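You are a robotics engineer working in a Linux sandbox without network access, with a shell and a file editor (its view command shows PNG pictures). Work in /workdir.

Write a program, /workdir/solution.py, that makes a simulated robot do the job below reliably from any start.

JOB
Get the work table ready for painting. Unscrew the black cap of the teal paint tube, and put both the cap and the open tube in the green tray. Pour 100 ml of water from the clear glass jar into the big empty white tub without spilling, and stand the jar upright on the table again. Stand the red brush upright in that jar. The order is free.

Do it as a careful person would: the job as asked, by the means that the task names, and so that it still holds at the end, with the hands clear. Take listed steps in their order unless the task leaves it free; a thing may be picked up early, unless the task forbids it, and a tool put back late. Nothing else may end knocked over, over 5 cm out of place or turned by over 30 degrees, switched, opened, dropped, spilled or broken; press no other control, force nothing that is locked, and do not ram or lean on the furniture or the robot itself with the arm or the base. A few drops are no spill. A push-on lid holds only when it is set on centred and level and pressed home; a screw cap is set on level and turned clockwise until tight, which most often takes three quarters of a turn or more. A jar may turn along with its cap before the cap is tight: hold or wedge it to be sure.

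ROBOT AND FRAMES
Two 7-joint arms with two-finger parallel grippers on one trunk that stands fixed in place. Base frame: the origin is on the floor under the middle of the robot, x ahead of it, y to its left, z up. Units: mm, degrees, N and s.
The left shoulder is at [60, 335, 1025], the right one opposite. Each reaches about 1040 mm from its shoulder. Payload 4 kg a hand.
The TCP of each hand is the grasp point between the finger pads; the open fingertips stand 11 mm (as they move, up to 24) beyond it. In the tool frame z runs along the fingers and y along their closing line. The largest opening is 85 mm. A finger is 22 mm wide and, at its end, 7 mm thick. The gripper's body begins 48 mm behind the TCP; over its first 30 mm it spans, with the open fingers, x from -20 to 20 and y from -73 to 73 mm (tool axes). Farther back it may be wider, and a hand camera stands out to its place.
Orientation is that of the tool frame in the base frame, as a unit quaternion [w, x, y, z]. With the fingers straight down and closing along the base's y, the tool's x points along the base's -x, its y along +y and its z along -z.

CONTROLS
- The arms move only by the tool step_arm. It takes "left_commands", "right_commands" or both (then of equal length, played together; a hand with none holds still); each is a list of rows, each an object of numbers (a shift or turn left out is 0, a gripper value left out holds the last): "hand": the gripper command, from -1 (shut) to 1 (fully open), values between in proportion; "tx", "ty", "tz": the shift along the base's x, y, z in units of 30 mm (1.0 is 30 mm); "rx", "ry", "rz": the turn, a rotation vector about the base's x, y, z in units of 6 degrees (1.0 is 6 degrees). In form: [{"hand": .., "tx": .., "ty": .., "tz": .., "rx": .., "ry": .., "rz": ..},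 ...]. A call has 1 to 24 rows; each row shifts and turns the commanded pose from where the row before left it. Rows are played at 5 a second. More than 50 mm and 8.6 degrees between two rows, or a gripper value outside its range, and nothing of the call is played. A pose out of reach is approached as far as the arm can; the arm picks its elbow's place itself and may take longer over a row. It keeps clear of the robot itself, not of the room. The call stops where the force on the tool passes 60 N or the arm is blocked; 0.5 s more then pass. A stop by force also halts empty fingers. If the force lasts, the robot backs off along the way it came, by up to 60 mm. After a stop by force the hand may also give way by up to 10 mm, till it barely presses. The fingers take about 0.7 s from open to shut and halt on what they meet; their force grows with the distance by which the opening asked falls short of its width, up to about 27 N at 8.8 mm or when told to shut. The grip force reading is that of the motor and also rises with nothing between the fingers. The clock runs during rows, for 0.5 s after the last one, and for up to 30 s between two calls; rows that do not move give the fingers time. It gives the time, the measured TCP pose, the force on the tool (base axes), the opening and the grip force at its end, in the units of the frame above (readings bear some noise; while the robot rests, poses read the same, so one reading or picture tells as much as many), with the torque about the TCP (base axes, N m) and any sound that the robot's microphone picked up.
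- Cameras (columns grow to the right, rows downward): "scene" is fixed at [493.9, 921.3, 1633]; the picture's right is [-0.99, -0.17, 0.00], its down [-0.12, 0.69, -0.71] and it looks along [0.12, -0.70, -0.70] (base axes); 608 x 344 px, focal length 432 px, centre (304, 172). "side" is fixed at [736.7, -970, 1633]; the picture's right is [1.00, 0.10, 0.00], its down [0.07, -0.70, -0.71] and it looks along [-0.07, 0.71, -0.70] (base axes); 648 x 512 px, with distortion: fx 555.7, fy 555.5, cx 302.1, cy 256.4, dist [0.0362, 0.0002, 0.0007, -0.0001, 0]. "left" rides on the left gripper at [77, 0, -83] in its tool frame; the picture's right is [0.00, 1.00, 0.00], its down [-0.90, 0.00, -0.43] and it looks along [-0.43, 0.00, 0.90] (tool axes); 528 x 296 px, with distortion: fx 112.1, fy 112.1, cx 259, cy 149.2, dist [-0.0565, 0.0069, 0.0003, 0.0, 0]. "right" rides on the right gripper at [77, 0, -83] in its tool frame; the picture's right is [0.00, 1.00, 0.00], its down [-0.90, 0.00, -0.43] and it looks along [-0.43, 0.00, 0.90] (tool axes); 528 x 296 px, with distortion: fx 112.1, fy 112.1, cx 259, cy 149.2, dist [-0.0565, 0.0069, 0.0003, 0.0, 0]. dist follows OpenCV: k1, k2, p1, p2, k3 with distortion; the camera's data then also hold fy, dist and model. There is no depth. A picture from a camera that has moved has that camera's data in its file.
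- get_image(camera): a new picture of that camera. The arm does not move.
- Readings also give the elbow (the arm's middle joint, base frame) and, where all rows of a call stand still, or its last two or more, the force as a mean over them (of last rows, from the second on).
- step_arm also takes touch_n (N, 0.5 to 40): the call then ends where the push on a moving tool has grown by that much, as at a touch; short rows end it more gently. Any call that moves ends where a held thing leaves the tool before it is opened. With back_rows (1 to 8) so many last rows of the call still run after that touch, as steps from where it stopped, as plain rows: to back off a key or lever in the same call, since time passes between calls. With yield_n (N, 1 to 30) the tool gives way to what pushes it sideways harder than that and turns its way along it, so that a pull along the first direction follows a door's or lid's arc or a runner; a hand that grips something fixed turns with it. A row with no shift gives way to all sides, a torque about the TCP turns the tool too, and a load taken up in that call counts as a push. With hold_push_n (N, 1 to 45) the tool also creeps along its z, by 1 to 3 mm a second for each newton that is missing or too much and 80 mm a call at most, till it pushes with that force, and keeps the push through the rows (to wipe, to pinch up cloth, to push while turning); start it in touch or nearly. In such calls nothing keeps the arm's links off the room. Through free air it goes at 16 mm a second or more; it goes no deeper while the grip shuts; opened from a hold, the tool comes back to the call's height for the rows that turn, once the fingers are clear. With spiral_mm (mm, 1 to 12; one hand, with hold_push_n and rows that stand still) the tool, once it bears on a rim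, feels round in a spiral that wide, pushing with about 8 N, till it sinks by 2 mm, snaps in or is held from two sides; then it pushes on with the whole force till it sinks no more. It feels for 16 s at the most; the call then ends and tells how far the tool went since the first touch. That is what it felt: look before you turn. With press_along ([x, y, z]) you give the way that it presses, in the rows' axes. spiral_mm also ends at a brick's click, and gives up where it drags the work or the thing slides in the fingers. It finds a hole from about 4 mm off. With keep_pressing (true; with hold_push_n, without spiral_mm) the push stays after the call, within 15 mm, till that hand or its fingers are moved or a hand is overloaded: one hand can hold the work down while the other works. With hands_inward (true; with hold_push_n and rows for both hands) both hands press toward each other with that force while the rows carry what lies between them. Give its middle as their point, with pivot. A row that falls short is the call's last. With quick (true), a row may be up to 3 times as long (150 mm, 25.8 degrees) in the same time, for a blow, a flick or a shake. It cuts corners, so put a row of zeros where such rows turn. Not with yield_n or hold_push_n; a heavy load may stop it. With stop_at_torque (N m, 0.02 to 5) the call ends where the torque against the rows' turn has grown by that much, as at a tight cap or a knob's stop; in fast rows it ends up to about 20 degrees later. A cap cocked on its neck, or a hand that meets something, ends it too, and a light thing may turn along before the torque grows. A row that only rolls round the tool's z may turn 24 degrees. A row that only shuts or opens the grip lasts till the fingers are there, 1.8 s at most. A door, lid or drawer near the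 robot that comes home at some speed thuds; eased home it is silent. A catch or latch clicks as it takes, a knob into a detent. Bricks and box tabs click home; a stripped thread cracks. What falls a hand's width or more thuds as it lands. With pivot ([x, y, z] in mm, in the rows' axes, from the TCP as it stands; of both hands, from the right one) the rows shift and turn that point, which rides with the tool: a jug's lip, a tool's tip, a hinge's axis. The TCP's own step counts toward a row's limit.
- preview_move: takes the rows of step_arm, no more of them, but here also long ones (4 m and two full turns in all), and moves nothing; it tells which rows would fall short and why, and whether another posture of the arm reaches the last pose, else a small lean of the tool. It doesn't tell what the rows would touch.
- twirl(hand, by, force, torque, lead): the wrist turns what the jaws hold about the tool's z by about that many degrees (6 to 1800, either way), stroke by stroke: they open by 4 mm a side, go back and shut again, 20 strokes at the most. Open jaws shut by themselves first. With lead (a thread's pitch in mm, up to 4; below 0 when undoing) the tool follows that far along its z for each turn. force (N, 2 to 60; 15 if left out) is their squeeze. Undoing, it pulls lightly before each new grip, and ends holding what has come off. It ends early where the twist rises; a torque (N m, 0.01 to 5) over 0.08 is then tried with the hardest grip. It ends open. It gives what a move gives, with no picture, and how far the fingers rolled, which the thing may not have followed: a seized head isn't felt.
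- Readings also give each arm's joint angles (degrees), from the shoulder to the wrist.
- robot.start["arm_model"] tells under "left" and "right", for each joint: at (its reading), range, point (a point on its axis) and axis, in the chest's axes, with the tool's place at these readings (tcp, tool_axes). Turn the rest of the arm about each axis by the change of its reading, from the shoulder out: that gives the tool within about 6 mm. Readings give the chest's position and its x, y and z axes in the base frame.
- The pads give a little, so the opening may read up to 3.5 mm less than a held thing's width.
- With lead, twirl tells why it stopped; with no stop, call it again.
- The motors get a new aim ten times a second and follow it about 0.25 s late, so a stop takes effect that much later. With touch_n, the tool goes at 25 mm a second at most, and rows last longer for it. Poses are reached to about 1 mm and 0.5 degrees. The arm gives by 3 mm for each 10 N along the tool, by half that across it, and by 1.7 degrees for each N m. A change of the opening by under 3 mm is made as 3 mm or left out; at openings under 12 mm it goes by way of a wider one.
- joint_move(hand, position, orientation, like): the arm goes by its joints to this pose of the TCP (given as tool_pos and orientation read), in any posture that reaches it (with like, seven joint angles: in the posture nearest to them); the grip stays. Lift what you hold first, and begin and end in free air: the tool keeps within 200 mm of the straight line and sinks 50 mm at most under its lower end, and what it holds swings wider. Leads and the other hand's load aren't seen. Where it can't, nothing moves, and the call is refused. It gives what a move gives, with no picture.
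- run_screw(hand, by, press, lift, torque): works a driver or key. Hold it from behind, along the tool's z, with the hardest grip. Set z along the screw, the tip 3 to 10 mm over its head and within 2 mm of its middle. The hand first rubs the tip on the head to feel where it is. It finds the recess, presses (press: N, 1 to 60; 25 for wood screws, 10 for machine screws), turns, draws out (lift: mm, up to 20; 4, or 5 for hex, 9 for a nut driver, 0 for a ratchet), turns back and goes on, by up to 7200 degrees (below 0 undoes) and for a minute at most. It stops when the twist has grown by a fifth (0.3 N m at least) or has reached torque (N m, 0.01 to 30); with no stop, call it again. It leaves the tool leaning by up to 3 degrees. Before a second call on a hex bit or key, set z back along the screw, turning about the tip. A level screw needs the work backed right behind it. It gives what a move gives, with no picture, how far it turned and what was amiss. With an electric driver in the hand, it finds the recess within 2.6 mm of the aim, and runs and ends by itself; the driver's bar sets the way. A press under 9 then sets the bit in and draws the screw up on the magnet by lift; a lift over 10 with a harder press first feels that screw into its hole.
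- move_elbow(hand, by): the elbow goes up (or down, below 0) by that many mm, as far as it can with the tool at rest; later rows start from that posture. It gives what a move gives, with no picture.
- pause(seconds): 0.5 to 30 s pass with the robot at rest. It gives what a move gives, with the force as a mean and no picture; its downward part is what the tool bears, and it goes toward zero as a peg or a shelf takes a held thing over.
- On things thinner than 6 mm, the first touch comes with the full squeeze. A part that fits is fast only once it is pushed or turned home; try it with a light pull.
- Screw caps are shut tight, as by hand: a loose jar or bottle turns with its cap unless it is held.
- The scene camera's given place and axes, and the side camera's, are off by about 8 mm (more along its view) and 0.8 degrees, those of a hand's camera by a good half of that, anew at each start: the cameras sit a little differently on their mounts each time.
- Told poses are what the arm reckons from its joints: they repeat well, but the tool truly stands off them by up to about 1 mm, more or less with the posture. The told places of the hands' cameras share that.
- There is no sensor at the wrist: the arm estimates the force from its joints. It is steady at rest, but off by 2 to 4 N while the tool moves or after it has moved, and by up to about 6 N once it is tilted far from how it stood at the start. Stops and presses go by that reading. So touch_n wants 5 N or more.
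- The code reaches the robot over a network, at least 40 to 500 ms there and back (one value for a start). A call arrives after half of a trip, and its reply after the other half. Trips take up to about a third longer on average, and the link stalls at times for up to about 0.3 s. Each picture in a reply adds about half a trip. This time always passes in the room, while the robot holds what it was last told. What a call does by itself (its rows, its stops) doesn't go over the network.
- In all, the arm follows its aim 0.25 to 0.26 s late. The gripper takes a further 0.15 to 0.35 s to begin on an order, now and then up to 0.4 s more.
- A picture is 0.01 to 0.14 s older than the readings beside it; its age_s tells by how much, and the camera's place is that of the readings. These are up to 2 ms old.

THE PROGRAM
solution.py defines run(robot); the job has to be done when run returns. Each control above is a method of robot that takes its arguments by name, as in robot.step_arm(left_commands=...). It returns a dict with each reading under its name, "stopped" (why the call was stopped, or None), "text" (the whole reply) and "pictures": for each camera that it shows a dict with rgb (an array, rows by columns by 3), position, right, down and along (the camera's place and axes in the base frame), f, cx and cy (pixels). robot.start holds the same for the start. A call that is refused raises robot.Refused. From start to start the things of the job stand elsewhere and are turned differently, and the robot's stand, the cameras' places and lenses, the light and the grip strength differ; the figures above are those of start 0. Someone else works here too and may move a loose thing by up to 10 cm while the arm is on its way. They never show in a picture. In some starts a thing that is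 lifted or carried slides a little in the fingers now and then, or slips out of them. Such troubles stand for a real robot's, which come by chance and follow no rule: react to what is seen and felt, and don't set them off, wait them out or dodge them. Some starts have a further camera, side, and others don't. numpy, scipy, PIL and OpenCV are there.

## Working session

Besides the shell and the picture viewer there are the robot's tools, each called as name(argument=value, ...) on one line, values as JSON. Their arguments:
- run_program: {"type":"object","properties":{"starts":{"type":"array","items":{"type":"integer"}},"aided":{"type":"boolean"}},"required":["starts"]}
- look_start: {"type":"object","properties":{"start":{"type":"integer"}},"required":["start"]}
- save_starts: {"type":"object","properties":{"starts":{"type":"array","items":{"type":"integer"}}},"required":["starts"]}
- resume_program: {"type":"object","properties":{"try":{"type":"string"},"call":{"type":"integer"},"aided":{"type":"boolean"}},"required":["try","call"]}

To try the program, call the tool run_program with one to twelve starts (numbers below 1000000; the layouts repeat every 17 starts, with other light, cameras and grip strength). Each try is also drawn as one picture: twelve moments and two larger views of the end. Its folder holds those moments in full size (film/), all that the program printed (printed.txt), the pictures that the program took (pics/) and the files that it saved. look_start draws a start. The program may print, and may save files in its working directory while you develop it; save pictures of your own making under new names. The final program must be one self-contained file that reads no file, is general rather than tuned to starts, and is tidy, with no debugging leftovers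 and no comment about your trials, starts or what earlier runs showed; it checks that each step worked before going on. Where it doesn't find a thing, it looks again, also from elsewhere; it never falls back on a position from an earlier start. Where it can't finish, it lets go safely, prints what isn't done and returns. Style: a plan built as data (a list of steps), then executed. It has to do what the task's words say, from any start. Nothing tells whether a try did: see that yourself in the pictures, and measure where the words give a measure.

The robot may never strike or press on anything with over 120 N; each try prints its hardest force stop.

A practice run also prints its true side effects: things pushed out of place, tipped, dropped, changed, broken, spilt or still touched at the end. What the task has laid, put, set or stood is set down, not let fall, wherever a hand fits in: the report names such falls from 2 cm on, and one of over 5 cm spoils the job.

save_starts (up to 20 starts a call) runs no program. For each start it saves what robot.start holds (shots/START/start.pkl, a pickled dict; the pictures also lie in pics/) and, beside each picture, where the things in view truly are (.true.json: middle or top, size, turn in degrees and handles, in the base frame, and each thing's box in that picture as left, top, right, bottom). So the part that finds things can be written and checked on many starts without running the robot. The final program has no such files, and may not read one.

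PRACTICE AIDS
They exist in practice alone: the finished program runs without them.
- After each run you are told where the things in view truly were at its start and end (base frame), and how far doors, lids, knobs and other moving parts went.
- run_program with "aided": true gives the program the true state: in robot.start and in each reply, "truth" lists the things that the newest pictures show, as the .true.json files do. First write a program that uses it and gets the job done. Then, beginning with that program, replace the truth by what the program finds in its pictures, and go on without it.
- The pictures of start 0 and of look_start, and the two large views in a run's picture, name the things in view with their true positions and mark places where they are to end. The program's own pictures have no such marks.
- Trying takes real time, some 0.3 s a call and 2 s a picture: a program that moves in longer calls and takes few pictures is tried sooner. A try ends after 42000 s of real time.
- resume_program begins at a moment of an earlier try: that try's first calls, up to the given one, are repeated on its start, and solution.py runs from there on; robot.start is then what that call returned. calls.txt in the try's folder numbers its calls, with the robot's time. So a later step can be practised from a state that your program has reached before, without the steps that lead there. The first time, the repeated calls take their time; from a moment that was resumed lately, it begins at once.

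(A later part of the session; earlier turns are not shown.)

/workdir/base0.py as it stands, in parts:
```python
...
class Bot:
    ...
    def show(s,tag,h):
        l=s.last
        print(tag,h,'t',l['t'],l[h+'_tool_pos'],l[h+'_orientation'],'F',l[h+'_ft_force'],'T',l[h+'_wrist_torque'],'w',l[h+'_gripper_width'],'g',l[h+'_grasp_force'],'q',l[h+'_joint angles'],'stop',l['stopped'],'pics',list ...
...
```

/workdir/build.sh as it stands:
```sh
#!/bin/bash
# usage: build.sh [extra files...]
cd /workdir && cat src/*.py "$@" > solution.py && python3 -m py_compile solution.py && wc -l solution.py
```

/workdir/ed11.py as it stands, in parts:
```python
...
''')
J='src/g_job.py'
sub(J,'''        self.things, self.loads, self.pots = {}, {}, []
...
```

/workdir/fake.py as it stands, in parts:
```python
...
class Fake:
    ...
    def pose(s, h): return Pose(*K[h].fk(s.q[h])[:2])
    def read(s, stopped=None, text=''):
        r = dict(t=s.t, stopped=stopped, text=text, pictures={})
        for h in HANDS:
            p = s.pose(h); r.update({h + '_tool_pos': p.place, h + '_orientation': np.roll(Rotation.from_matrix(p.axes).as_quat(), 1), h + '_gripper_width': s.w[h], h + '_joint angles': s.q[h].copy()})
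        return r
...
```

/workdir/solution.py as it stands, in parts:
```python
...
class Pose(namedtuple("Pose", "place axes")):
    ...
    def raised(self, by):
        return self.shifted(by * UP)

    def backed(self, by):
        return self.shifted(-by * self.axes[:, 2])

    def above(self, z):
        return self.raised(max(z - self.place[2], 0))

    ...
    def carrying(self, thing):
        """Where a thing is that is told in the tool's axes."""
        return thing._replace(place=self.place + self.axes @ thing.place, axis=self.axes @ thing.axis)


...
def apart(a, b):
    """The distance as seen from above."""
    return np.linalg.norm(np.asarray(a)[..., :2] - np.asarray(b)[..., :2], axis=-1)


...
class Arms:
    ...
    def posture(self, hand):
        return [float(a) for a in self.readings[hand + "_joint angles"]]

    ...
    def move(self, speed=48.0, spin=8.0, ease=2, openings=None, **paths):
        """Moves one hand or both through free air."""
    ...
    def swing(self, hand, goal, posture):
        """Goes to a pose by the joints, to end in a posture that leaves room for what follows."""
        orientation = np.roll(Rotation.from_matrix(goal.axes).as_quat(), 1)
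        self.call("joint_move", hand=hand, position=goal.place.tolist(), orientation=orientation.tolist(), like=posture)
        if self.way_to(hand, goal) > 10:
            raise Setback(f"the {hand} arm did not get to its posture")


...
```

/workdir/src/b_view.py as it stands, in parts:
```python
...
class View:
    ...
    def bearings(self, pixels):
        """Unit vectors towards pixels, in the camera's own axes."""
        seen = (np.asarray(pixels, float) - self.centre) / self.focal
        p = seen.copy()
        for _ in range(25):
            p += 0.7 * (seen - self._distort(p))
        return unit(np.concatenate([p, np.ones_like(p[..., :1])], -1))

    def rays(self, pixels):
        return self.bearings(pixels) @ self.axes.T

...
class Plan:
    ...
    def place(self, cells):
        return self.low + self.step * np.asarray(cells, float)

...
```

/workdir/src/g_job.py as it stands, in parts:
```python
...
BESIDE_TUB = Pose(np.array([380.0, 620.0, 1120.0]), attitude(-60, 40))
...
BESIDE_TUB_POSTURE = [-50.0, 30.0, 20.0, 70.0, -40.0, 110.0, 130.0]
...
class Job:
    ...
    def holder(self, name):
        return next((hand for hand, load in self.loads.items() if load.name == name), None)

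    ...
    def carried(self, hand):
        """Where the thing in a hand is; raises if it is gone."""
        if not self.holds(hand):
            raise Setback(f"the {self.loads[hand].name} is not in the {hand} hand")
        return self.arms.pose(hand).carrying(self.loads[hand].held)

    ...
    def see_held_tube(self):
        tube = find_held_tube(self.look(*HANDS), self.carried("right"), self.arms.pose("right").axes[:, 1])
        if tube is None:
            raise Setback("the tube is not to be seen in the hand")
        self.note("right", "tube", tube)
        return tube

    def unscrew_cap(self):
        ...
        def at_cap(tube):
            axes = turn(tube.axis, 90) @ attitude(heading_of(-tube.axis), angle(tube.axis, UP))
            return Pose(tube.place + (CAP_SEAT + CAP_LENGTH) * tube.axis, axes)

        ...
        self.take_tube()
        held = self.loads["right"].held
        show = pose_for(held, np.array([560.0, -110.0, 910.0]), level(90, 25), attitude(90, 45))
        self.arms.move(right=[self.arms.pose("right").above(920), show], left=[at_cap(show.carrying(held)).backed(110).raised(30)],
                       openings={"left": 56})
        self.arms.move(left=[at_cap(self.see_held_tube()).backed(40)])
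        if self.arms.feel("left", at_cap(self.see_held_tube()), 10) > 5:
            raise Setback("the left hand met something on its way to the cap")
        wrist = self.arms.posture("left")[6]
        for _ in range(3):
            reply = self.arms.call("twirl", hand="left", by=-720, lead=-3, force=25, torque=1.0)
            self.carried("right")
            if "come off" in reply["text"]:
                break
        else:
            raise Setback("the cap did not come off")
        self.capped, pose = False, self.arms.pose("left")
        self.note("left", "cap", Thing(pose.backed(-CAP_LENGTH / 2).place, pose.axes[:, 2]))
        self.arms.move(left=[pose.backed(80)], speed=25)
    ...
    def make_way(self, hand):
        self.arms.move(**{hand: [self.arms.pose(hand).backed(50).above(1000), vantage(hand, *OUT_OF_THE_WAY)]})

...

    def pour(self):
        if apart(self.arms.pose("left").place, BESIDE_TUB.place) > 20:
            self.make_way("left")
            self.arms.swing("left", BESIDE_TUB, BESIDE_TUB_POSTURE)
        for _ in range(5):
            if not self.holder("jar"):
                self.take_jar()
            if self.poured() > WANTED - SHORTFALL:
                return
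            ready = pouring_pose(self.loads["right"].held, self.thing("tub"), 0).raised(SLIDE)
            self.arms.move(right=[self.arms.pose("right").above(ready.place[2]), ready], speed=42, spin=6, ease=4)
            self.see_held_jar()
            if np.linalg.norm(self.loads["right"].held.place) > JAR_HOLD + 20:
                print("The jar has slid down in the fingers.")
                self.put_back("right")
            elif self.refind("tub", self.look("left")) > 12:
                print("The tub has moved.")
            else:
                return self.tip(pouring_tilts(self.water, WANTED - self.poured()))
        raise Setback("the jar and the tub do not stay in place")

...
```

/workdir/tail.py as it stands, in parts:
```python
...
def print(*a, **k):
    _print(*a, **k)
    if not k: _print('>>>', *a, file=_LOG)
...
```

```bash
cd /workdir && cp -r src src_bak7 && python3 - <<'E'
p='src/g_job.py'; s=open(p).read()
s=s.replace('''    def pour(self):
        if apart(self.arms.pose("left").place, BESIDE_TUB.place) > 20:
            self.make_way("left")
            self.arms.swing("left", BESIDE_TUB, BESIDE_TUB_POSTURE)
        for _ in range(5):
''','''    def watch_tub(self):
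        """The left hand stands clear of the right arm's way, with its camera on the tub."""
        if apart(self.arms.pose("left").place, BESIDE_TUB.place) > 20:
            self.make_way("left")
            self.arms.swing("left", BESIDE_TUB, BESIDE_TUB_POSTURE)

    def pour(self):
        self.watch_tub()
        for _ in range(5):
''')
s=s.replace('''        if not self.holder("jar"):
            return
        berth, over''','''        if not self.holder("jar"):
            return
        self.watch_tub()
        berth, over''')
s=s.replace('''        wrist = self.arms.posture("left")[6]
        for _ in range(3):
''','''        self.carried("right")
        wrist = self.arms.posture("left")[6]
        for _ in range(3):
''')
open(p,'w').write(s)
E
./build.sh && time python3 fake.py 2>&1 | cut -c1-200 | tail -20; python3 -m pyflakes solution.py 2>&1 | head; awk 'length>130' solution.py | wc -l; grep -n -i -E "trial|start [0-9]|earlier run|debug|TODO|truth|open\(" solution.py | head
```

```text
1611 solution.py
L0 t176 wet49 The brush leans in the jar by 5 degrees.|The job is done.  l-hand/tray:6@open_fingers<put_in_tray
L1 t173 wet48 The brush leans in the jar by 5 degrees.|The job is done.  l-hand/tray:6@open_fingers<put_in_tray
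L2 t173 wet47 The brush leans in the jar by 5 degrees.|The job is done.  l-hand/tray:7@open_fingers<put_in_tray
L3 t176 wet48 The brush leans in the jar by 5 degrees.|The job is done.  l-hand/tray:6@open_fingers<put_in_tray l/jump:8@lower_brush<stand_brush
L4 t173 wet47 The brush leans in the jar by 5 degrees.|The job is done.  
L5 t175 wet48 The brush leans in the jar by 5 degrees.|The job is done.  
L6 t172 wet48 The brush leans in the jar by 5 degrees.|The job is done.  l-hand/tray:6@open_fingers<put_in_tray
L7 t176 wet48 The brush leans in the jar by 5 degrees.|The job is done.  l-hand/tray:6@open_fingers<put_in_tray
L8 t174 wet48 The brush leans in the jar by 5 degrees.|The job is done.  l-hand/tray:6@open_fingers<put_in_tray
L9 t175 wet48 The brush leans in the jar by 5 degrees.|The job is done.  l-hand/tray:4@open_fingers<put_in_tray l/jump:1@lower_brush<stand_brush
L10 t173 wet47 The brush leans in the jar by 5 degrees.|The job is done.  l/jump:3@lower_brush<stand_brush
L11 t174 wet48 The brush leans in the jar by 5 degrees.|The job is done.  l-hand/tray:6@open_fingers<put_in_tray l/jump:7@lower_brush<stand_brush
L12 t174 wet47 The brush leans in the jar by 5 degrees.|The job is done.  l/jump:6@lower_brush<stand_brush
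L13 t177 wet49 The brush leans in the jar by 5 degrees.|The job is done.  
L14 t174 wet47 The brush leans in the jar by 5 degrees.|The job is done.  l-hand/tray:6@open_fingers<put_in_tray
L15 t176 wet48 The brush leans in the jar by 5 degrees.|The job is done.  l-hand/tray:4@open_fingers<put_in_tray l/jump:3@lower_brush<stand_brush
L16 t175 wet48 The brush leans in the jar by 5 degrees.|The job is done.  l-hand/tray:6@open_fingers<put_in_tray
python3.13: No module named pyflakes
1
real	0m30.362s
user	0m30.478s
sys	0m0.048s
```

```bash
cd /workdir && cat src/b_view.py src/c_fit.py
```

```text
# ---------------------------------------------------------------- pictures

# How a hand camera differs from what is told: the error of its mount (mm, degrees) and its colour cast.
Camera = namedtuple("Camera", "error cast", defaults=(np.zeros(6), np.zeros(3)))


class View:
    """A picture of a hand camera, corrected for that camera's errors."""

    def __init__(self, hand, picture, camera, opening):
        self.hand, self.opening = hand, opening
        self.rgb = np.asarray(picture["rgb"]).astype(np.float32)
        self.told_place = np.array(picture["position"], float)
        self.told_axes = Rotation.from_matrix(
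            np.array([picture["right"], picture["down"], picture["along"]], float).T).as_matrix()
        self.focal = np.array([picture["f"], picture.get("fy", picture["f"])], float)
        self.centre = np.array([picture["cx"], picture["cy"]], float) - 0.5
        self.dist = np.array(picture.get("dist", np.zeros(5)), float)
        self.mount(camera.error)
        self.balance(camera.cast)

    def mount(self, error):
        self.place = self.told_place + self.told_axes @ error[:3]
        self.axes = self.told_axes @ cv2.Rodrigues(np.radians(error[3:]))[0]

    def balance(self, cast):
        """Makes the pictures of the tones by which things are told apart; the table's grey is neutral in them."""
        r, g, b = np.moveaxis(np.log(cv2.GaussianBlur(self.rgb, (0, 0), 0.7) * np.exp(-cast, dtype=np.float32) + 8), -1, 0)
        self.tones = {"light": g, "dark": -g, "white": g + 0.7 * soft(g, 5.25, 5.56),
                      "green": g - r, "plain": r - g, "blue": b - r,
                      "red": np.maximum(r - g - 0.5 * np.maximum(g - b - 0.3, 0), 0),
                      "teal": soft(g - r, 0.2, 1.2) * soft(g - b, 0.22, 0.1),
                      "tray": soft(g - r, 0.3, 0.8) * soft(g - b, 0.1, 0.2) * soft(g - b, 0.7, 0.5)}

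    def _distort(self, p):
        k1, k2, p1, p2, k3 = self.dist
        x, y = p[..., 0], p[..., 1]
        r2 = x * x + y * y
        k = 1 + r2 * (k1 + r2 * (k2 + r2 * k3))
        return np.stack([x * k + 2 * p1 * x * y + p2 * (r2 + 2 * x * x),
                         y * k + p1 * (r2 + 2 * y * y) + 2 * p2 * x * y], -1)

    def project(self, points):
        c = (np.asarray(points, float) - self.place) @ self.axes
        flat = np.clip(c[..., :2] / np.maximum(c[..., 2:], 1e-3), -5, 5)
        return self._distort(flat) * self.focal + self.centre

    def bearings(self, pixels):
        """Unit vectors towards pixels, in the camera's own axes."""
        seen = (np.asarray(pixels, float) - self.centre) / self.focal
        p = seen.copy()
        for _ in range(25):
            p += 0.7 * (seen - self._distort(p))
        return unit(np.concatenate([p, np.ones_like(p[..., :1])], -1))

    def rays(self, pixels):
        return self.bearings(pixels) @ self.axes.T

    def on_plane(self, pixels, z):
        d = self.rays(pixels)
        return self.place + d * ((z - self.place[2]) / np.minimum(d[..., 2], -1e-3))[..., None]

    def shows(self, pixels):
        """Whether pixels lie in the picture and clear of the camera's own gripper."""
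        h, w = self.rgb.shape[:2]
        inside = (pixels[..., 0] > 2) & (pixels[..., 0] < w - 3) & (pixels[..., 1] > 2) & (pixels[..., 1] < h - 3)
        x, y = np.moveaxis((pixels - self.centre) / self.focal, -1, 0)
        pad = 0.0042 * self.opening
        return inside & (y < np.interp(np.abs(x), [pad - 0.04, pad, pad + 0.2, 1.0, 1.9], [0.65, 0.1, 0.1, 0.42, 1.35]))

    def sample(self, pixels, tone=None):
        image = self.tones.get(tone, self.rgb)
        flat = np.asarray(pixels, np.float32).reshape(-1, 2)
        padded = np.zeros((-(-len(flat) // 1024) * 1024, 2), np.float32)
        padded[:len(flat)] = flat
        values = cv2.remap(image, padded.reshape(-1, 1024, 2), None, cv2.INTER_CUBIC, borderMode=cv2.BORDER_REPLICATE)
        return values.reshape(len(padded), -1)[:len(flat)].reshape(pixels.shape[:-1] + image.shape[2:])


class Plan:
    """A grid on the table; pictures are laid on it as seen from above."""

    def __init__(self, low, high, step):
        self.low, self.step = np.array(low, float), step
        self.xy = np.stack(np.meshgrid(np.arange(low[0], high[0], step), np.arange(low[1], high[1], step)), -1)

    def points(self, z):
        return np.concatenate([self.xy, np.full_like(self.xy[..., :1], z)], -1)

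    def place(self, cells):
        return self.low + self.step * np.asarray(cells, float)

    def lay(self, view, z, tone=None, steepest=70.0):
        """The picture on the plane at height z, and the cells that it shows well."""
        points = self.points(z)
        pixels = view.project(points)
        steep = unit(view.place - points)[..., 2] > np.cos(np.radians(steepest))
        return view.sample(pixels, tone), view.shows(pixels) & steep

    def blend(self, views, z, tone):
        """A tone on the plane at height z, as the mean of the views that show it."""
        images, good = map(np.array, zip(*[self.lay(view, z, tone) for view in views]))
        return ((images * good).sum(0) / np.maximum(good.sum(0), 1)).astype(np.float32)

    def offsets(self, reach):
        steps = np.arange(-(reach // self.step), reach // self.step + 1) * self.step
        return np.stack(np.meshgrid(steps, steps), -1).astype(np.float32)

    def mean(self, image, inner, outer):
        """The mean of an image over a ring round each cell."""
        distance = np.linalg.norm(self.offsets(outer), axis=-1)
        kernel = ((distance >= inner) & (distance <= outer)).astype(np.float32)
        return cv2.filter2D(image, -1, kernel / kernel.sum())

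    def discs(self, views, z, tone, step, radius):
        """For each cell, how clearly the views agree on a disc round it in which a tone is higher by step."""
        slopes = count = 0
        for view in views:
            image, good = self.lay(view, z, tone)
            slope = np.stack(np.gradient(image)[::-1], -1)
            size = np.linalg.norm(slope, axis=-1) + 1e-6
            slopes, count = slopes + slope * (good * np.tanh(3 * size / step) / size)[..., None], count + good
        slopes = (slopes / np.maximum(count, 0.4 * len(views))[..., None]).astype(np.float32)
        offsets = self.offsets(radius + 2 * self.step)
        weights = np.exp(-((np.linalg.norm(offsets, axis=-1) - radius) / self.step) ** 2)
        kernel = -offsets * (weights / weights.sum() / radius)[..., None]
        return sum(cv2.filter2D(slopes[..., k], -1, kernel[..., k]) for k in (0, 1))

    def peaks(self, image, count, spacing):
        """The places of the highest maxima."""
        image, places = image.copy(), []
        for _ in range(count):
            places.append(self.xy.reshape(-1, 2)[image.argmax()])
            image[apart(self.xy, places[-1]) < spacing] = -np.inf
        return places


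def peak(values, k):
    """The place of a maximum between samples."""
    a, b, c = values[k - 1], values[k], values[k + 1]
    return k + 0.5 * (a - c) / min(a - 2 * b + c, -1e-9)


def matches(views):
    """Spots on the table that two views share: (view, view, pixel, pixel)."""
    plan, half, reach = Plan((330, -620), (1150, 620), 2.5), 7, 14
    laid = []
    for view in views:
        image, good = plan.lay(view, TABLE + 15, steepest=58.0)
        image = cv2.GaussianBlur(image, (0, 0), 0.8)
        laid.append((image, cv2.erode(good.astype(np.uint8), np.ones((2 * half + 1,) * 2), borderValue=0)))
    found = []
    for i, (first, good_first) in enumerate(laid):
        grey = np.sqrt(np.maximum(first.mean(2), 1))
        corners = cv2.goodFeaturesToTrack(grey, 160, 0.002, 6, mask=good_first, blockSize=7)
        for x, y in ([] if corners is None else corners[:, 0].astype(int)):
            patch = first[y - half:y + half + 1, x - half:x + half + 1]
            x0, y0 = max(x - half - reach, 0), max(y - half - reach, 0)
            for j, (second, good_second) in enumerate(laid):
                if j == i or not good_second[y, x]:
                    continue
                score = cv2.matchTemplate(second[y0:y + half + reach + 1, x0:x + half + reach + 1], patch,
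                                          cv2.TM_CCOEFF_NORMED)
                v, u = np.unravel_index(score.argmax(), score.shape)
                if score[v, u] < 0.85 or not (0 < u < score.shape[1] - 1 and 0 < v < score.shape[0] - 1):
                    continue
                other = (x0 + half + peak(score[v], u), y0 + half + peak(score[:, u], v))
                found.append((i, j, views[i].project(at(plan.place((x, y)), TABLE + 15)),
                              views[j].project(at(plan.place(other), TABLE + 15))))
    return found


def mount_errors(views):
    """How the hand cameras really sit on their mounts: rays to the same spot have to meet, most on the table."""
    found = matches(views)
    errors, usual = np.zeros(12), np.tile([4, 4, 8, 0.5, 0.5, 0.5], 2)
    if len(found) < 100:
        return errors.reshape(2, 6), 0
    index = np.array([m[:2] for m in found])
    bearings = np.array([m[2:] for m in found])
    bearings = np.concatenate([bearings, bearings[..., :1]], -1)
    for n, view in enumerate(views):
        bearings[index == n] = view.bearings(bearings[index == n][:, :2])

    def meeting(errors):
        """Per match: by how many pixels the rays miss, the height at which they meet, and its pixels per mm."""
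        for view in views:
            view.mount(errors.reshape(2, 6)[HANDS.index(view.hand)])
        places = np.array([v.place for v in views])[index]
        a, b = np.einsum("nkij,nkj->kni", np.array([v.axes for v in views])[index], bearings)
        base, normal = places[:, 1] - places[:, 0], np.cross(a, b)
        spread = np.hypot(np.linalg.norm(np.cross(base, a), axis=1), np.linalg.norm(np.cross(base, b), axis=1))
        sine = np.linalg.norm(normal, axis=1) + 1e-6
        height = places[:, 0, 2] + a[:, 2] * (np.cross(base, b) * normal).sum(1) / sine ** 2
        focal = views[0].focal[0]
        return -focal * (base * normal).sum(1) / spread, height, focal * sine / 450

    def residuals(errors, on_table):
        miss, height, gain = meeting(errors)
        return np.r_[miss, ((height - TABLE) * gain)[on_table], 0.3 * errors / usual]

    on_table = np.zeros(len(found), bool)
    for scale, band in ((1.5, 0), (0.5, 7), (0.3, 4), (0.25, 3), (0.25, 0)):
        errors = least_squares(residuals, errors, loss="cauchy", f_scale=scale, x_scale=usual, args=(on_table,)).x
        miss, height, gain = meeting(errors)
        on_table = (np.abs(height - TABLE) < band) & (np.abs(miss) < 0.6) & (gain > 0.06)
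    return errors.reshape(2, 6), int((np.abs(miss) < 0.5).sum())


def colour_cast(views):
    """The cast of one camera, from the grey of the table before the robot."""
    laid = [Plan((470, -220), (720, 200), 8).lay(view, TABLE) for view in views]
    colours = np.log(np.maximum(np.concatenate([image[good] for image, good in laid]), 1))
    return np.clip(np.median(colours - colours[:, 1:2], 0), -0.2, 0.2)


def calibrate(views):
    """Corrects the views; gives each hand's camera and the number of matches that agree with them."""
    errors, agreeing = mount_errors(views)
    cameras = {hand: Camera(error, colour_cast([view for view in views if view.hand == hand]))
               for hand, error in zip(HANDS, errors)}
    for view in views:
        view.balance(cameras[view.hand].cast)
    return cameras, agreeing


# ---------------------------------------------------------------- fitting outlines

def climb(score, start, reach, rounds=8):
    """The best numbers near start, for a score that rates many guesses at once; and their score."""
    best, reach = np.array(start, float), np.array(reach, float)
    counts = np.where(reach == 0, 1, 5 if np.count_nonzero(reach) < 4 else 3)
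    grid = np.stack(np.meshgrid(*[np.linspace(-1, 1, n) for n in counts]), -1).reshape(-1, len(best))
    for _ in range(rounds):
        guesses = best + grid * reach
        scores = score(guesses)
        best, reach = guesses[scores.argmax()], reach * (0.55 if counts.max() == 5 else 0.7)
    return best, float(scores.max())


def best_of(fits):
    return max(fits, key=lambda fit: fit[1], default=(None, 0.0))


def evidence(views, measure, needed=0.8):
    """The mean of measure(view) -> (values, pixels) over the points that the views show; less where too few do."""
    total = count = 0.0
    for view in views:
        values, pixels = measure(view)
        shown = view.shows(pixels)
        total, count = total + (values * shown).sum(-1), count + shown.sum(-1)
    return total / np.maximum(count, max(needed, len(views) / 3) * shown.shape[-1])


def outline(views, tone, step, curves, closed=True, either=-1.0):
    """From -1 to 1: how clearly a tone is higher by step inside the curves(view) than outside.

    Where it is lower instead, that counts by the share either."""
    def measure(view):
        pixels = view.project(curves(view))
        along = np.roll(pixels, -1, -2) - np.roll(pixels, 1, -2) if closed else np.gradient(pixels, axis=-2)
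        out = 1.3 * unit(along[..., ::-1] * [1, -1] + 1e-9)
        out *= np.sign((out * (pixels - pixels.mean(-2, keepdims=True))).sum((-1, -2), keepdims=True))
        rise = np.tanh((view.sample(pixels - out, tone) - view.sample(pixels + out, tone)) / step)
        return np.where(rise > 0, rise, -either * rise), pixels
    return evidence(views, measure)


def filling(views, tone, points):
    """The mean of a tone at points."""
    def measure(view):
        pixels = view.project(points)
        return view.sample(pixels, tone), pixels
    return evidence(views, measure)


def redder(view, points, axis):
    """How much redder than their surroundings the points of a thin rod are."""
    across = unit(np.cross(axis[..., None, :], view.place - points))
    red = [view.sample(view.project(points + offset * across), "red") for offset in (-12, -2, 2, 12)]
    around = np.maximum(red[0], red[3])
    return (np.tanh((red[1] - around) / 0.6) + np.tanh((red[2] - around) / 0.6)) / 2, view.project(points)


def line(start, end, count):
    return start[..., None, :] + (end - start)[..., None, :] * np.linspace(0, 1, count)[:, None]


def arc(view, centre, axis, radius, far=False):
    """The part of a ring round an axis that faces a camera, or else the rest of it."""
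    side = unit(np.cross(axis, view.place - centre) + 1e-9)
    near = np.cross(side, axis)
    edge = np.arccos(np.minimum(radius / np.maximum(((view.place - centre) * near).sum(-1), 1e-3), 0.95))
    angles = (np.where(far, np.pi - edge, edge)[..., None] * np.linspace(-1, 1, 11))[..., None]
    near = near * np.where(far, -1.0, 1.0)[..., None]
    return centre[..., None, :] + radius * (np.cos(angles) * near[..., None, :] + np.sin(angles) * side[..., None, :])


def joined(a, b, count):
    """The closed curve that two curves make with straight lines between their ends."""
    return np.concatenate([a, line(a[..., -1, :], b[..., -1, :], count)[..., 1:-1, :],
                           b[..., ::-1, :], line(b[..., 0, :], a[..., 0, :], count)[..., 1:-1, :]], -2)


def cylinder(view, base, axis, length, radius, free_base=True):
    """The outline of a cylinder; a base that is not free adjoins something as thick."""
    ahead = ((view.place - base) * axis).sum(-1)
    return joined(arc(view, base, axis, radius, (ahead < 0) & free_base),
                  arc(view, base + np.asarray(length)[..., None] * axis, axis, radius, ahead > length), 10)
```

```bash
cd /workdir && cat src/d_find.py
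```

```text
# ---------------------------------------------------------------- finding the things

# From where to where along y each hand can take things.
LEFT_REACH, RIGHT_REACH = (-380, 480), (-620, 440)

# The cap is black, or shines with the ceiling's light, but is never green: its tone, step and share on each floor.
CAP_LOOKS = {TABLE: ("dark", 0.8, 0.5), TRAY_FLOOR: ("plain", 0.4, -1.0)}


def area(known, size, step, y=(-660, 600)):
    """The plan to search for a thing of a size: round where it was last seen, or else all that can be reached."""
    if known is None:
        return Plan((330, y[0]), (1050, y[1]), step)
    return Plan(known.place[:2] - 110 - size, known.place[:2] + 110 + size, step)


def last_seen(known):
    return [known.place[:2]] if known else []


def tray_rim(centre, heading, inset=0.0):
    along, across = (TRAY_LENGTH / 2 - inset) * level(heading), (TRAY_WIDTH / 2 - inset) * level(heading + 90)
    sides = (along, across), (-across, along), (-along, -across), (across, -along)
    return np.concatenate([line(centre + a + 0.88 * b, centre + a - 0.88 * b, 12) for a, b in sides], -2)


def find_tray(views, known):
    def score(g):
        rim = tray_rim(at(g, TRAY_RIM), g[:, 2])
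        return (outline(views, "tray", 0.5, lambda view: rim)
                + 0.5 * filling(views, "tray", tray_rim(at(g, TRAY_RIM), g[:, 2], 12)))

    plan = area(known, 220, 6)
    spots = plan.peaks(plan.mean(plan.blend(views, TRAY_RIM, "tray"), 0, 150), 1, 0)
    if known:
        spots += [known.place[:2], *ring(known.place, 70, 6)[:, :2]]
    headings = heading_of(known.axis) + np.array([-15, 0, 15]) if known else range(0, 180, 30)
    g, quality = best_of(climb(score, [*spot, heading], [24, 24, 12]) for spot in spots for heading in headings)
    return Thing(at(g, TABLE), level(g[2]), quality) if quality > 0.52 else None


def find_tub(views, known):
    def score(g):
        top = at(g, TUB_TOP)
        return (outline(views, "white", 0.4, lambda view: ring(top, TUB_RADIUS))
                - outline(views, "white", 0.2, lambda view: ring(top, TUB_OPENING))) / 2

    plan = area(known, TUB_RADIUS + 15, 5)
    rings = plan.discs(views, TUB_TOP, "white", 0.4, TUB_RADIUS) - plan.discs(views, TUB_TOP, "white", 0.2, TUB_OPENING)
    g, quality = best_of(climb(score, spot, [8, 8]) for spot in plan.peaks(rings, 3, 40) + last_seen(known))
    return Thing(at(g, TABLE), UP, quality) if quality > 0.3 else None


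def tube_score(views, centre, axis, flat, capped):
    """How well a tube fits; its crimped tail lies along flat."""
    def body(view):
        shoulder = arc(view, centre + TUBE_SHOULDER * axis, axis, TUBE_RADIUS)
        half = 27 * flat * np.sign(((shoulder[..., -1, :] - shoulder[..., 0, :]) * flat).sum(-1, keepdims=True))
        return joined(line(centre - TUBE_TAIL * axis - half, centre - TUBE_TAIL * axis + half, 9), shoulder, 14)

    def cap(view):
        return cylinder(view, centre + CAP_SEAT * axis, axis, CAP_LENGTH, CAP_RADIUS, False)

    teal = outline(views, "teal", 0.6, body)
    return (teal + 0.6 * outline(views, "dark", 1.0, cap)) / 1.6 if capped else teal


def find_tube(views, known, tray, capped):
    """The teal tube lying on the table or in the tray."""
    def score(g):
        return tube_score(views, at(g, floor + 14), level(g[:, 2], 5), level(g[:, 2] + 90), capped)

    plan, floor = area(known, 110, 4), floor_under(tray, known.place) if known else TABLE
    fits = [climb(score, [*known.place[:2], heading_of(known.axis)], [8, 8, 6])] if known else []
    teal = plan.blend(views, floor + 20, "teal")
    for spot in plan.peaks(plan.mean(teal, 0, 45), 2, 110):
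        weights = teal * (teal > 0.35) * (apart(plan.xy, spot) < 110)
        if weights.sum() > 40:
            middle = np.average(plan.xy.reshape(-1, 2), 0, weights.ravel())
            way = np.linalg.eigh(np.cov(plan.xy.reshape(-1, 2).T, aweights=weights.ravel()))[1][:, 1]
            fits += [climb(score, [*(middle + 14 * w), heading_of(w)], [10, 10, 8]) for w in (way, -way)]
    g, quality = best_of(fits)
    if fits and floor_under(tray, g) != floor:
        floor = floor_under(tray, g)
        g, quality = climb(score, g, [8, 8, 4])
    return Thing(at(g, floor + 14), level(g[2], 5), quality) if quality > 0.3 else None


def surface_score(views, middle):
    """How well the bluish disc of the water fits."""
    return outline(views, "blue", 0.12, lambda view: ring(middle, JAR_BORE))


def find_jar(views, known, water, obstacles):
    """The jar by its bluish water and greenish glass; water is about the height of the water over the table."""
    def score(g):
        foot, surface = at(g, TABLE), at(g, TABLE + g[:, 2])
        coloured = soft(np.abs(filling(views, "green", ring(surface, 22, 12)) - 0.1), 0.12, 0.3)
        return (surface_score(views, surface)
                + 0.5 * outline(views, "green", 0.08, lambda view: cylinder(view, foot, UP, JAR_HEIGHT, JAR_RADIUS))
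                + 0.5 * outline(views, "dark", 0.25, lambda view: cylinder(view, foot, UP, g[:, 2], JAR_RADIUS))
                + (0.2 * soft(apart(g, known.place), 15, 4) if known else 0.0)
                - coloured - 0.1 * soft(np.abs(g[:, 2] - water), 0, 6)) / 2

    plan = area(known, JAR_RADIUS + 15, 4)
    discs = (plan.discs(views, TABLE + water, "blue", 0.12, JAR_BORE)
             + 0.5 * plan.discs(views, TABLE + JAR_HEIGHT, "green", 0.08, JAR_RADIUS))
    discs[(apart(plan.xy[:, :, None], obstacles) < obstacles[:, 2] + JAR_RADIUS - 12).any(-1)] = -1
    spots = plan.peaks(discs, 4 if known else 10, 30) + last_seen(known)
    g, _ = best_of(climb(score, [*spot, water], [8, 8, 8], 3) for spot in spots)
    g, quality = climb(score, g, [3, 3, 4], 5)
    return Thing(at(g, TABLE), UP, quality, g[2]) if quality > 0.31 else None


def gauge_jar(views, jar, water):
    """The jar from close by, placed by its rim; the water's height is read down from there, along the far wall."""
    heading = heading_of(jar.place - views[0].place)

    def edge(tone, step, middles, radius, headings, either=-1.0):
        points = middles[:, None] + radius * level(heading + headings)
        return outline(views, tone, step, lambda view: points, closed=False, either=either)

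    def rim(g):
        return (edge("green", 0.08, g, JAR_RADIUS, np.linspace(-100, 100, 48))
                + 0.5 * edge("light", 0.5, g, JAR_BORE, np.linspace(140, 220, 24))) / 1.5

    top, clearness = best_of(climb(rim, jar.place + JAR_HEIGHT * UP + by * level(heading), [3, 3, 2]) for by in (-5, 0, 5))
    heights = np.arange(15, JAR_HEIGHT - 8, 0.1)
    surfaces, far_wall = top + np.outer(heights - JAR_HEIGHT, UP), np.linspace(-70, 70, 48)
    scores = (edge("blue", 0.12, surfaces, JAR_BORE, far_wall) + edge("dark", 0.25, surfaces, JAR_BORE, far_wall, 0.5)) / 2
    best = (scores - 0.003 * np.abs(heights - water)).argmax()
    quality = min(clearness, scores[best])
    return Thing(at(top, TABLE), UP, quality, heights[best]) if quality > 0.15 else None


def rod_score(views, start, end):
    return evidence(views, lambda view: redder(view, line(start, end, 20), unit(end - start)), 0.8 * min(len(views), 2))


def handle_end(views, start, axis, quality):
    """Where the red handle ends, going from start along axis."""
    points = line(start, start + 150 * axis, 151)
    profile = evidence(views, lambda view: redder(view, points[:, None], axis))
    return points[np.cumsum(profile - 0.4 * quality).argmax()]


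def brush_top(point, axis):
    """The upper end of a brush that stands in a pot or jar and passes through a point."""
    return point + (BRUSH_LENGTH - (point[..., 2:] - TABLE - 6) / axis[..., 2:]) * axis


def standing_brush(views, known):
    def rod(g):
        return at(g, 890), unit(at(g[..., 2:], 1))

    def score(g):
        middle, axis = rod(g)
        return rod_score(views, middle - 40 * axis, middle + 45 * axis) - soft(axis[:, 2], 0.92, 0.6)

    plan = area(known, 60, 5, LEFT_REACH)
    rods = line(plan.points(875), plan.points(905), 3)
    spots = plan.peaks(evidence(views, lambda view: redder(view, rods, UP), 1.6), 6, 30)
    if known:
        spots.append((known.place - 70 * known.axis)[:2])
    g, _ = best_of(climb(score, [*spot, 0, 0], [8, 8, 0.12, 0.12], 5) for spot in spots)
    g, quality = climb(score, g, [2, 2, 0.05, 0.05])
    middle, axis = rod(g)
    return Thing(brush_top(middle, axis), axis, quality)


def lying_brush(views, known):
    """Of the red handle's two ends, the free one has no tan bristles beyond it."""
    def score(g):
        return rod_score(views, at(g, TABLE + 5) - 60 * level(g[:, 2]), at(g, TABLE + 5) + 60 * level(g[:, 2]))

    plan = area(known, 150, 3, LEFT_REACH)
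    red = plan.blend(views, TABLE + 5, "red")
    spots = plan.peaks(plan.mean(np.minimum(red - cv2.medianBlur(cv2.medianBlur(red, 5), 5), 0.5), 0, 40), 5, 60)
    g, _ = best_of(climb(score, [*spot, heading], [14, 14, 10], 4) for spot in spots for heading in range(0, 180, 20))
    g, quality = climb(score, g, [2, 2, 2])
    ends = [(handle_end(views, at(g, TABLE + 5), way, quality), way) for way in level(g[2] + np.array([0, 180]))]
    end, axis = max(ends, key=lambda end: filling(views, "blue", line(end[0] + 42 * end[1], end[0] + 54 * end[1], 6)))
    return Thing(end, axis, quality)


def brush_in_jar(views, jar):
    """The brush whose foot is on the jar's floor, by its handle and by where that ends."""
    def rod(g):
        axis = unit(at(g[:, 2:], 1))
        return brush_top(at(jar.place[:2] + g[:, :2], TABLE + JAR_HEIGHT), axis), axis

    def score(g):
        top, axis = rod(g)
        ending = rod_score(views, top - 24 * axis, top - 2 * axis) - rod_score(views, top + 2 * axis, top + 24 * axis)
        astray = soft(apart(top - BRUSH_LENGTH * axis, jar.place), JAR_BORE, 2 * JAR_BORE)
        return (rod_score(views, top - 130 * axis, top) + 0.5 * ending) / 1.5 - astray

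    g, _ = best_of(climb(score, [*(28 * way), *(lean * way)], [6, 6, 0.1, 0.1], 5)
                   for way in level(np.arange(0, 360, 30))[:, :2] for lean in (0.15, 0.55))
    g, quality = climb(score, g, [2, 2, 0.04, 0.04], 5)
    return Thing(*(x[0] for x in rod(g[None])), quality)


def find_brush(views, known, jar):
    """The red brush in the jar, in its pot or on the table: its place is that of the handle's end."""
    def fits():
        if jar and known and apart(known.place, jar.place) < 150:
            yield brush_in_jar(views, jar)
        yield standing_brush(views, known)
        yield lying_brush(views, known)

    return next((brush for brush in fits() if brush.quality > 0.42), None)


def cap_fits(views, spot, floor):
    """The cap standing, and lying on its side, as they fit best near a spot."""
    tone, step, either = CAP_LOOKS[floor]

    def score(base, axis):
        return outline(views, tone, step, lambda view: cylinder(view, base, axis, CAP_LENGTH, CAP_RADIUS), either=either)

    def lying(g):
        return score(at(g, floor + CAP_RADIUS) - CAP_LENGTH / 2 * level(g[:, 2]), level(g[:, 2]))

    g, quality = climb(lambda g: score(at(g, floor), UP), spot, [10, 10], 5)
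    yield Thing(at(g, floor + CAP_LENGTH / 2), UP, quality), quality
    g, quality = best_of(climb(lying, [*g, heading], [5, 5, 30], 5) for heading in (0, 90))
    yield Thing(at(g, floor + CAP_RADIUS), level(g[2]), quality), quality - 0.04


def find_cap(views, known, tray, obstacles):
    """The loose cap, on the table or in the tray and clear of what else stands there."""
    plan, fits = area(None, CAP_RADIUS, 4, RIGHT_REACH), []
    for floor, (tone, step, _) in CAP_LOOKS.items():
        for spot in last_seen(known) or plan.peaks(plan.discs(views, floor + 16, tone, step, CAP_RADIUS), 12, 30):
            if floor_under(tray, spot) == floor:
                fits += cap_fits(views, spot, floor)
    cap, quality = best_of(fit for fit in fits if clearance(at(fit[0].place, TABLE)[None], obstacles) > 3)
    return cap if quality > 0.38 else None


def find_pots(views):
    """The middles of the lids of the paint pots."""
    plan = Plan((450, -350), (950, 400), 5)
    spots = plan.peaks(plan.discs(views, POT_TOP, "white", 0.4, POT_RADIUS), 8, 60)
    fits = [climb(lambda g: outline(views, "white", 0.4, lambda view: ring(at(g, POT_TOP), POT_RADIUS)), spot, [8, 8], 4)
            for spot in spots]
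    return [g for g, quality in fits if quality > 0.3]


def find_held_tube(views, expected, flat):
    """The capped tube between the fingers, where it may have slid or swung; flat is their closing line."""
    normal = np.cross(expected.axis, flat)

    def tube(g):
        axis = unit(expected.axis + g[:, 3:4] * normal + g[:, 4:5] * flat)
        return expected.place + g[:, :3] @ [expected.axis, normal, flat] + TUBE_HOLD * (expected.axis - axis), axis

    def score(g):
        return tube_score(views, *tube(g), flat, True)

    g, quality = best_of(climb(score, [along, 0, 0, swing, 0], [3, 3, 1, 0.06, 0], 3)
                         for along in (-18, -9, 0, 9, 18) for swing in (-0.3, -0.15, 0, 0.15, 0.3))
    g, quality = climb(score, g, [1.5, 1.5, 1, 0.03, 0.02])
    return Thing(*(x[0] for x in tube(g[None])), quality) if quality > 0.25 else None


def find_held_jar(views, expected, water):
    """The jar between the fingers, where it may have slid down."""
    feet = expected.place - np.outer(np.arange(-6, JAR_HEIGHT - JAR_HOLD + 10), UP)
    scores = surface_score(views, feet + water * UP)
    return Thing(feet[scores.argmax()], UP, scores.max()) if scores.max() > 0.18 else None


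def find_held_brush(views, expected, closing):
    """The brush hanging from the fingers, between whose pads it may have swung."""
    pinched, across = expected.place - BRUSH_HOLD * expected.axis, np.cross(closing, expected.axis)

    def rod(g):
        return pinched + g[:, :2] @ [across, closing], unit(expected.axis + g[:, 2:] * across)

    def score(g):
        held, axis = rod(g)
        return rod_score(views, held - 20 * axis, held - 80 * axis)

    g, quality = best_of(climb(score, [0, 0, swing], [4, 0, 0.05], 4) for swing in np.arange(-4, 5) / 10)
    held, axis = (x[0] for x in rod(g[None]))
    return Thing(held + BRUSH_HOLD * axis, axis, quality) if quality > 0.25 else None
```

```bash
cd /workdir && awk 'length>130{print FILENAME": "FNR": "$0}' solution.py; python3 - <<'E'
import ast,re,collections
s=open('solution.py').read(); t=ast.parse(s)
defs=[n.name for n in ast.walk(t) if isinstance(n,(ast.FunctionDef,ast.ClassDef))]
for n in t.body:
    if isinstance(n,ast.Assign):
        defs+=[x.id for tg in n.targets for x in ast.walk(tg) if isinstance(x,ast.Name)]
    if isinstance(n,(ast.Import,ast.ImportFrom)): defs+=[a.asname or a.name for a in n.names]
words=collections.Counter(re.findall(r'\w+',s))
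print([d for d in defs if words[d]<2])
L=s.split('\n')
for i,l in enumerate(L):
    if l.startswith('# ------'):
        print(i+1,[x=='' for x in L[i-3:i]],l[-30:])
E
```

```text
solution.py: 1240:         self.arms.move(right=[self.arms.pose("right").above(920), show], left=[at_cap(show.carrying(held)).backed(110).raised(30)],
['on_plane']
141 [True, False, False] --------------------- pictures
367 [False, True, True] ------------- fitting outlines
452 [False, True, True] ----------- finding the things
742 [False, True, True] ----------------------- moving
853 [False, True, True] --------------- room and reach
893 [False, True, True] ---------------------- pouring
942 [False, True, True] ---------------------- the job
1576 [False, True, True] --------------------- the plan
```

```bash
cd /workdir && grep -ln "on_plane" *.py | head; python3 - <<'E'
p='src/g_job.py'; s=open(p).read()
old='''        self.arms.move(right=[self.arms.pose("right").above(920), show], left=[at_cap(show.carrying(held)).backed(110).raised(30)],
                       openings={"left": 56})
'''
new='''        waiting = at_cap(show.carrying(held)).backed(110).raised(30)
        self.arms.move(right=[self.arms.pose("right").above(920), show], left=[waiting], openings={"left": 56})
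'''
assert old in s; open(p,'w').write(s.replace(old,new))
p='src/b_view.py'; s=open(p).read()
old='''    def rays(self, pixels):
        return self.bearings(pixels) @ self.axes.T

    def on_plane(self, pixels, z):
        d = self.rays(pixels)
        return self.place + d * ((z - self.place[2]) / np.minimum(d[..., 2], -1e-3))[..., None]

'''
assert old in s; s=s.replace(old,''); open(p,'w').write('\n\n'+s)
E
grep -n "\.rays(\|on_plane" src/*.py; ./build.sh && python3 fake.py 2>&1 | grep -c "The job is done" ; md5sum solution.py; cp solution.py /tmp/final_a.py
```

```text
solution.py
1606 solution.py
17
e4a9f6e424a1c168be8307653ffdceb3  solution.py
```

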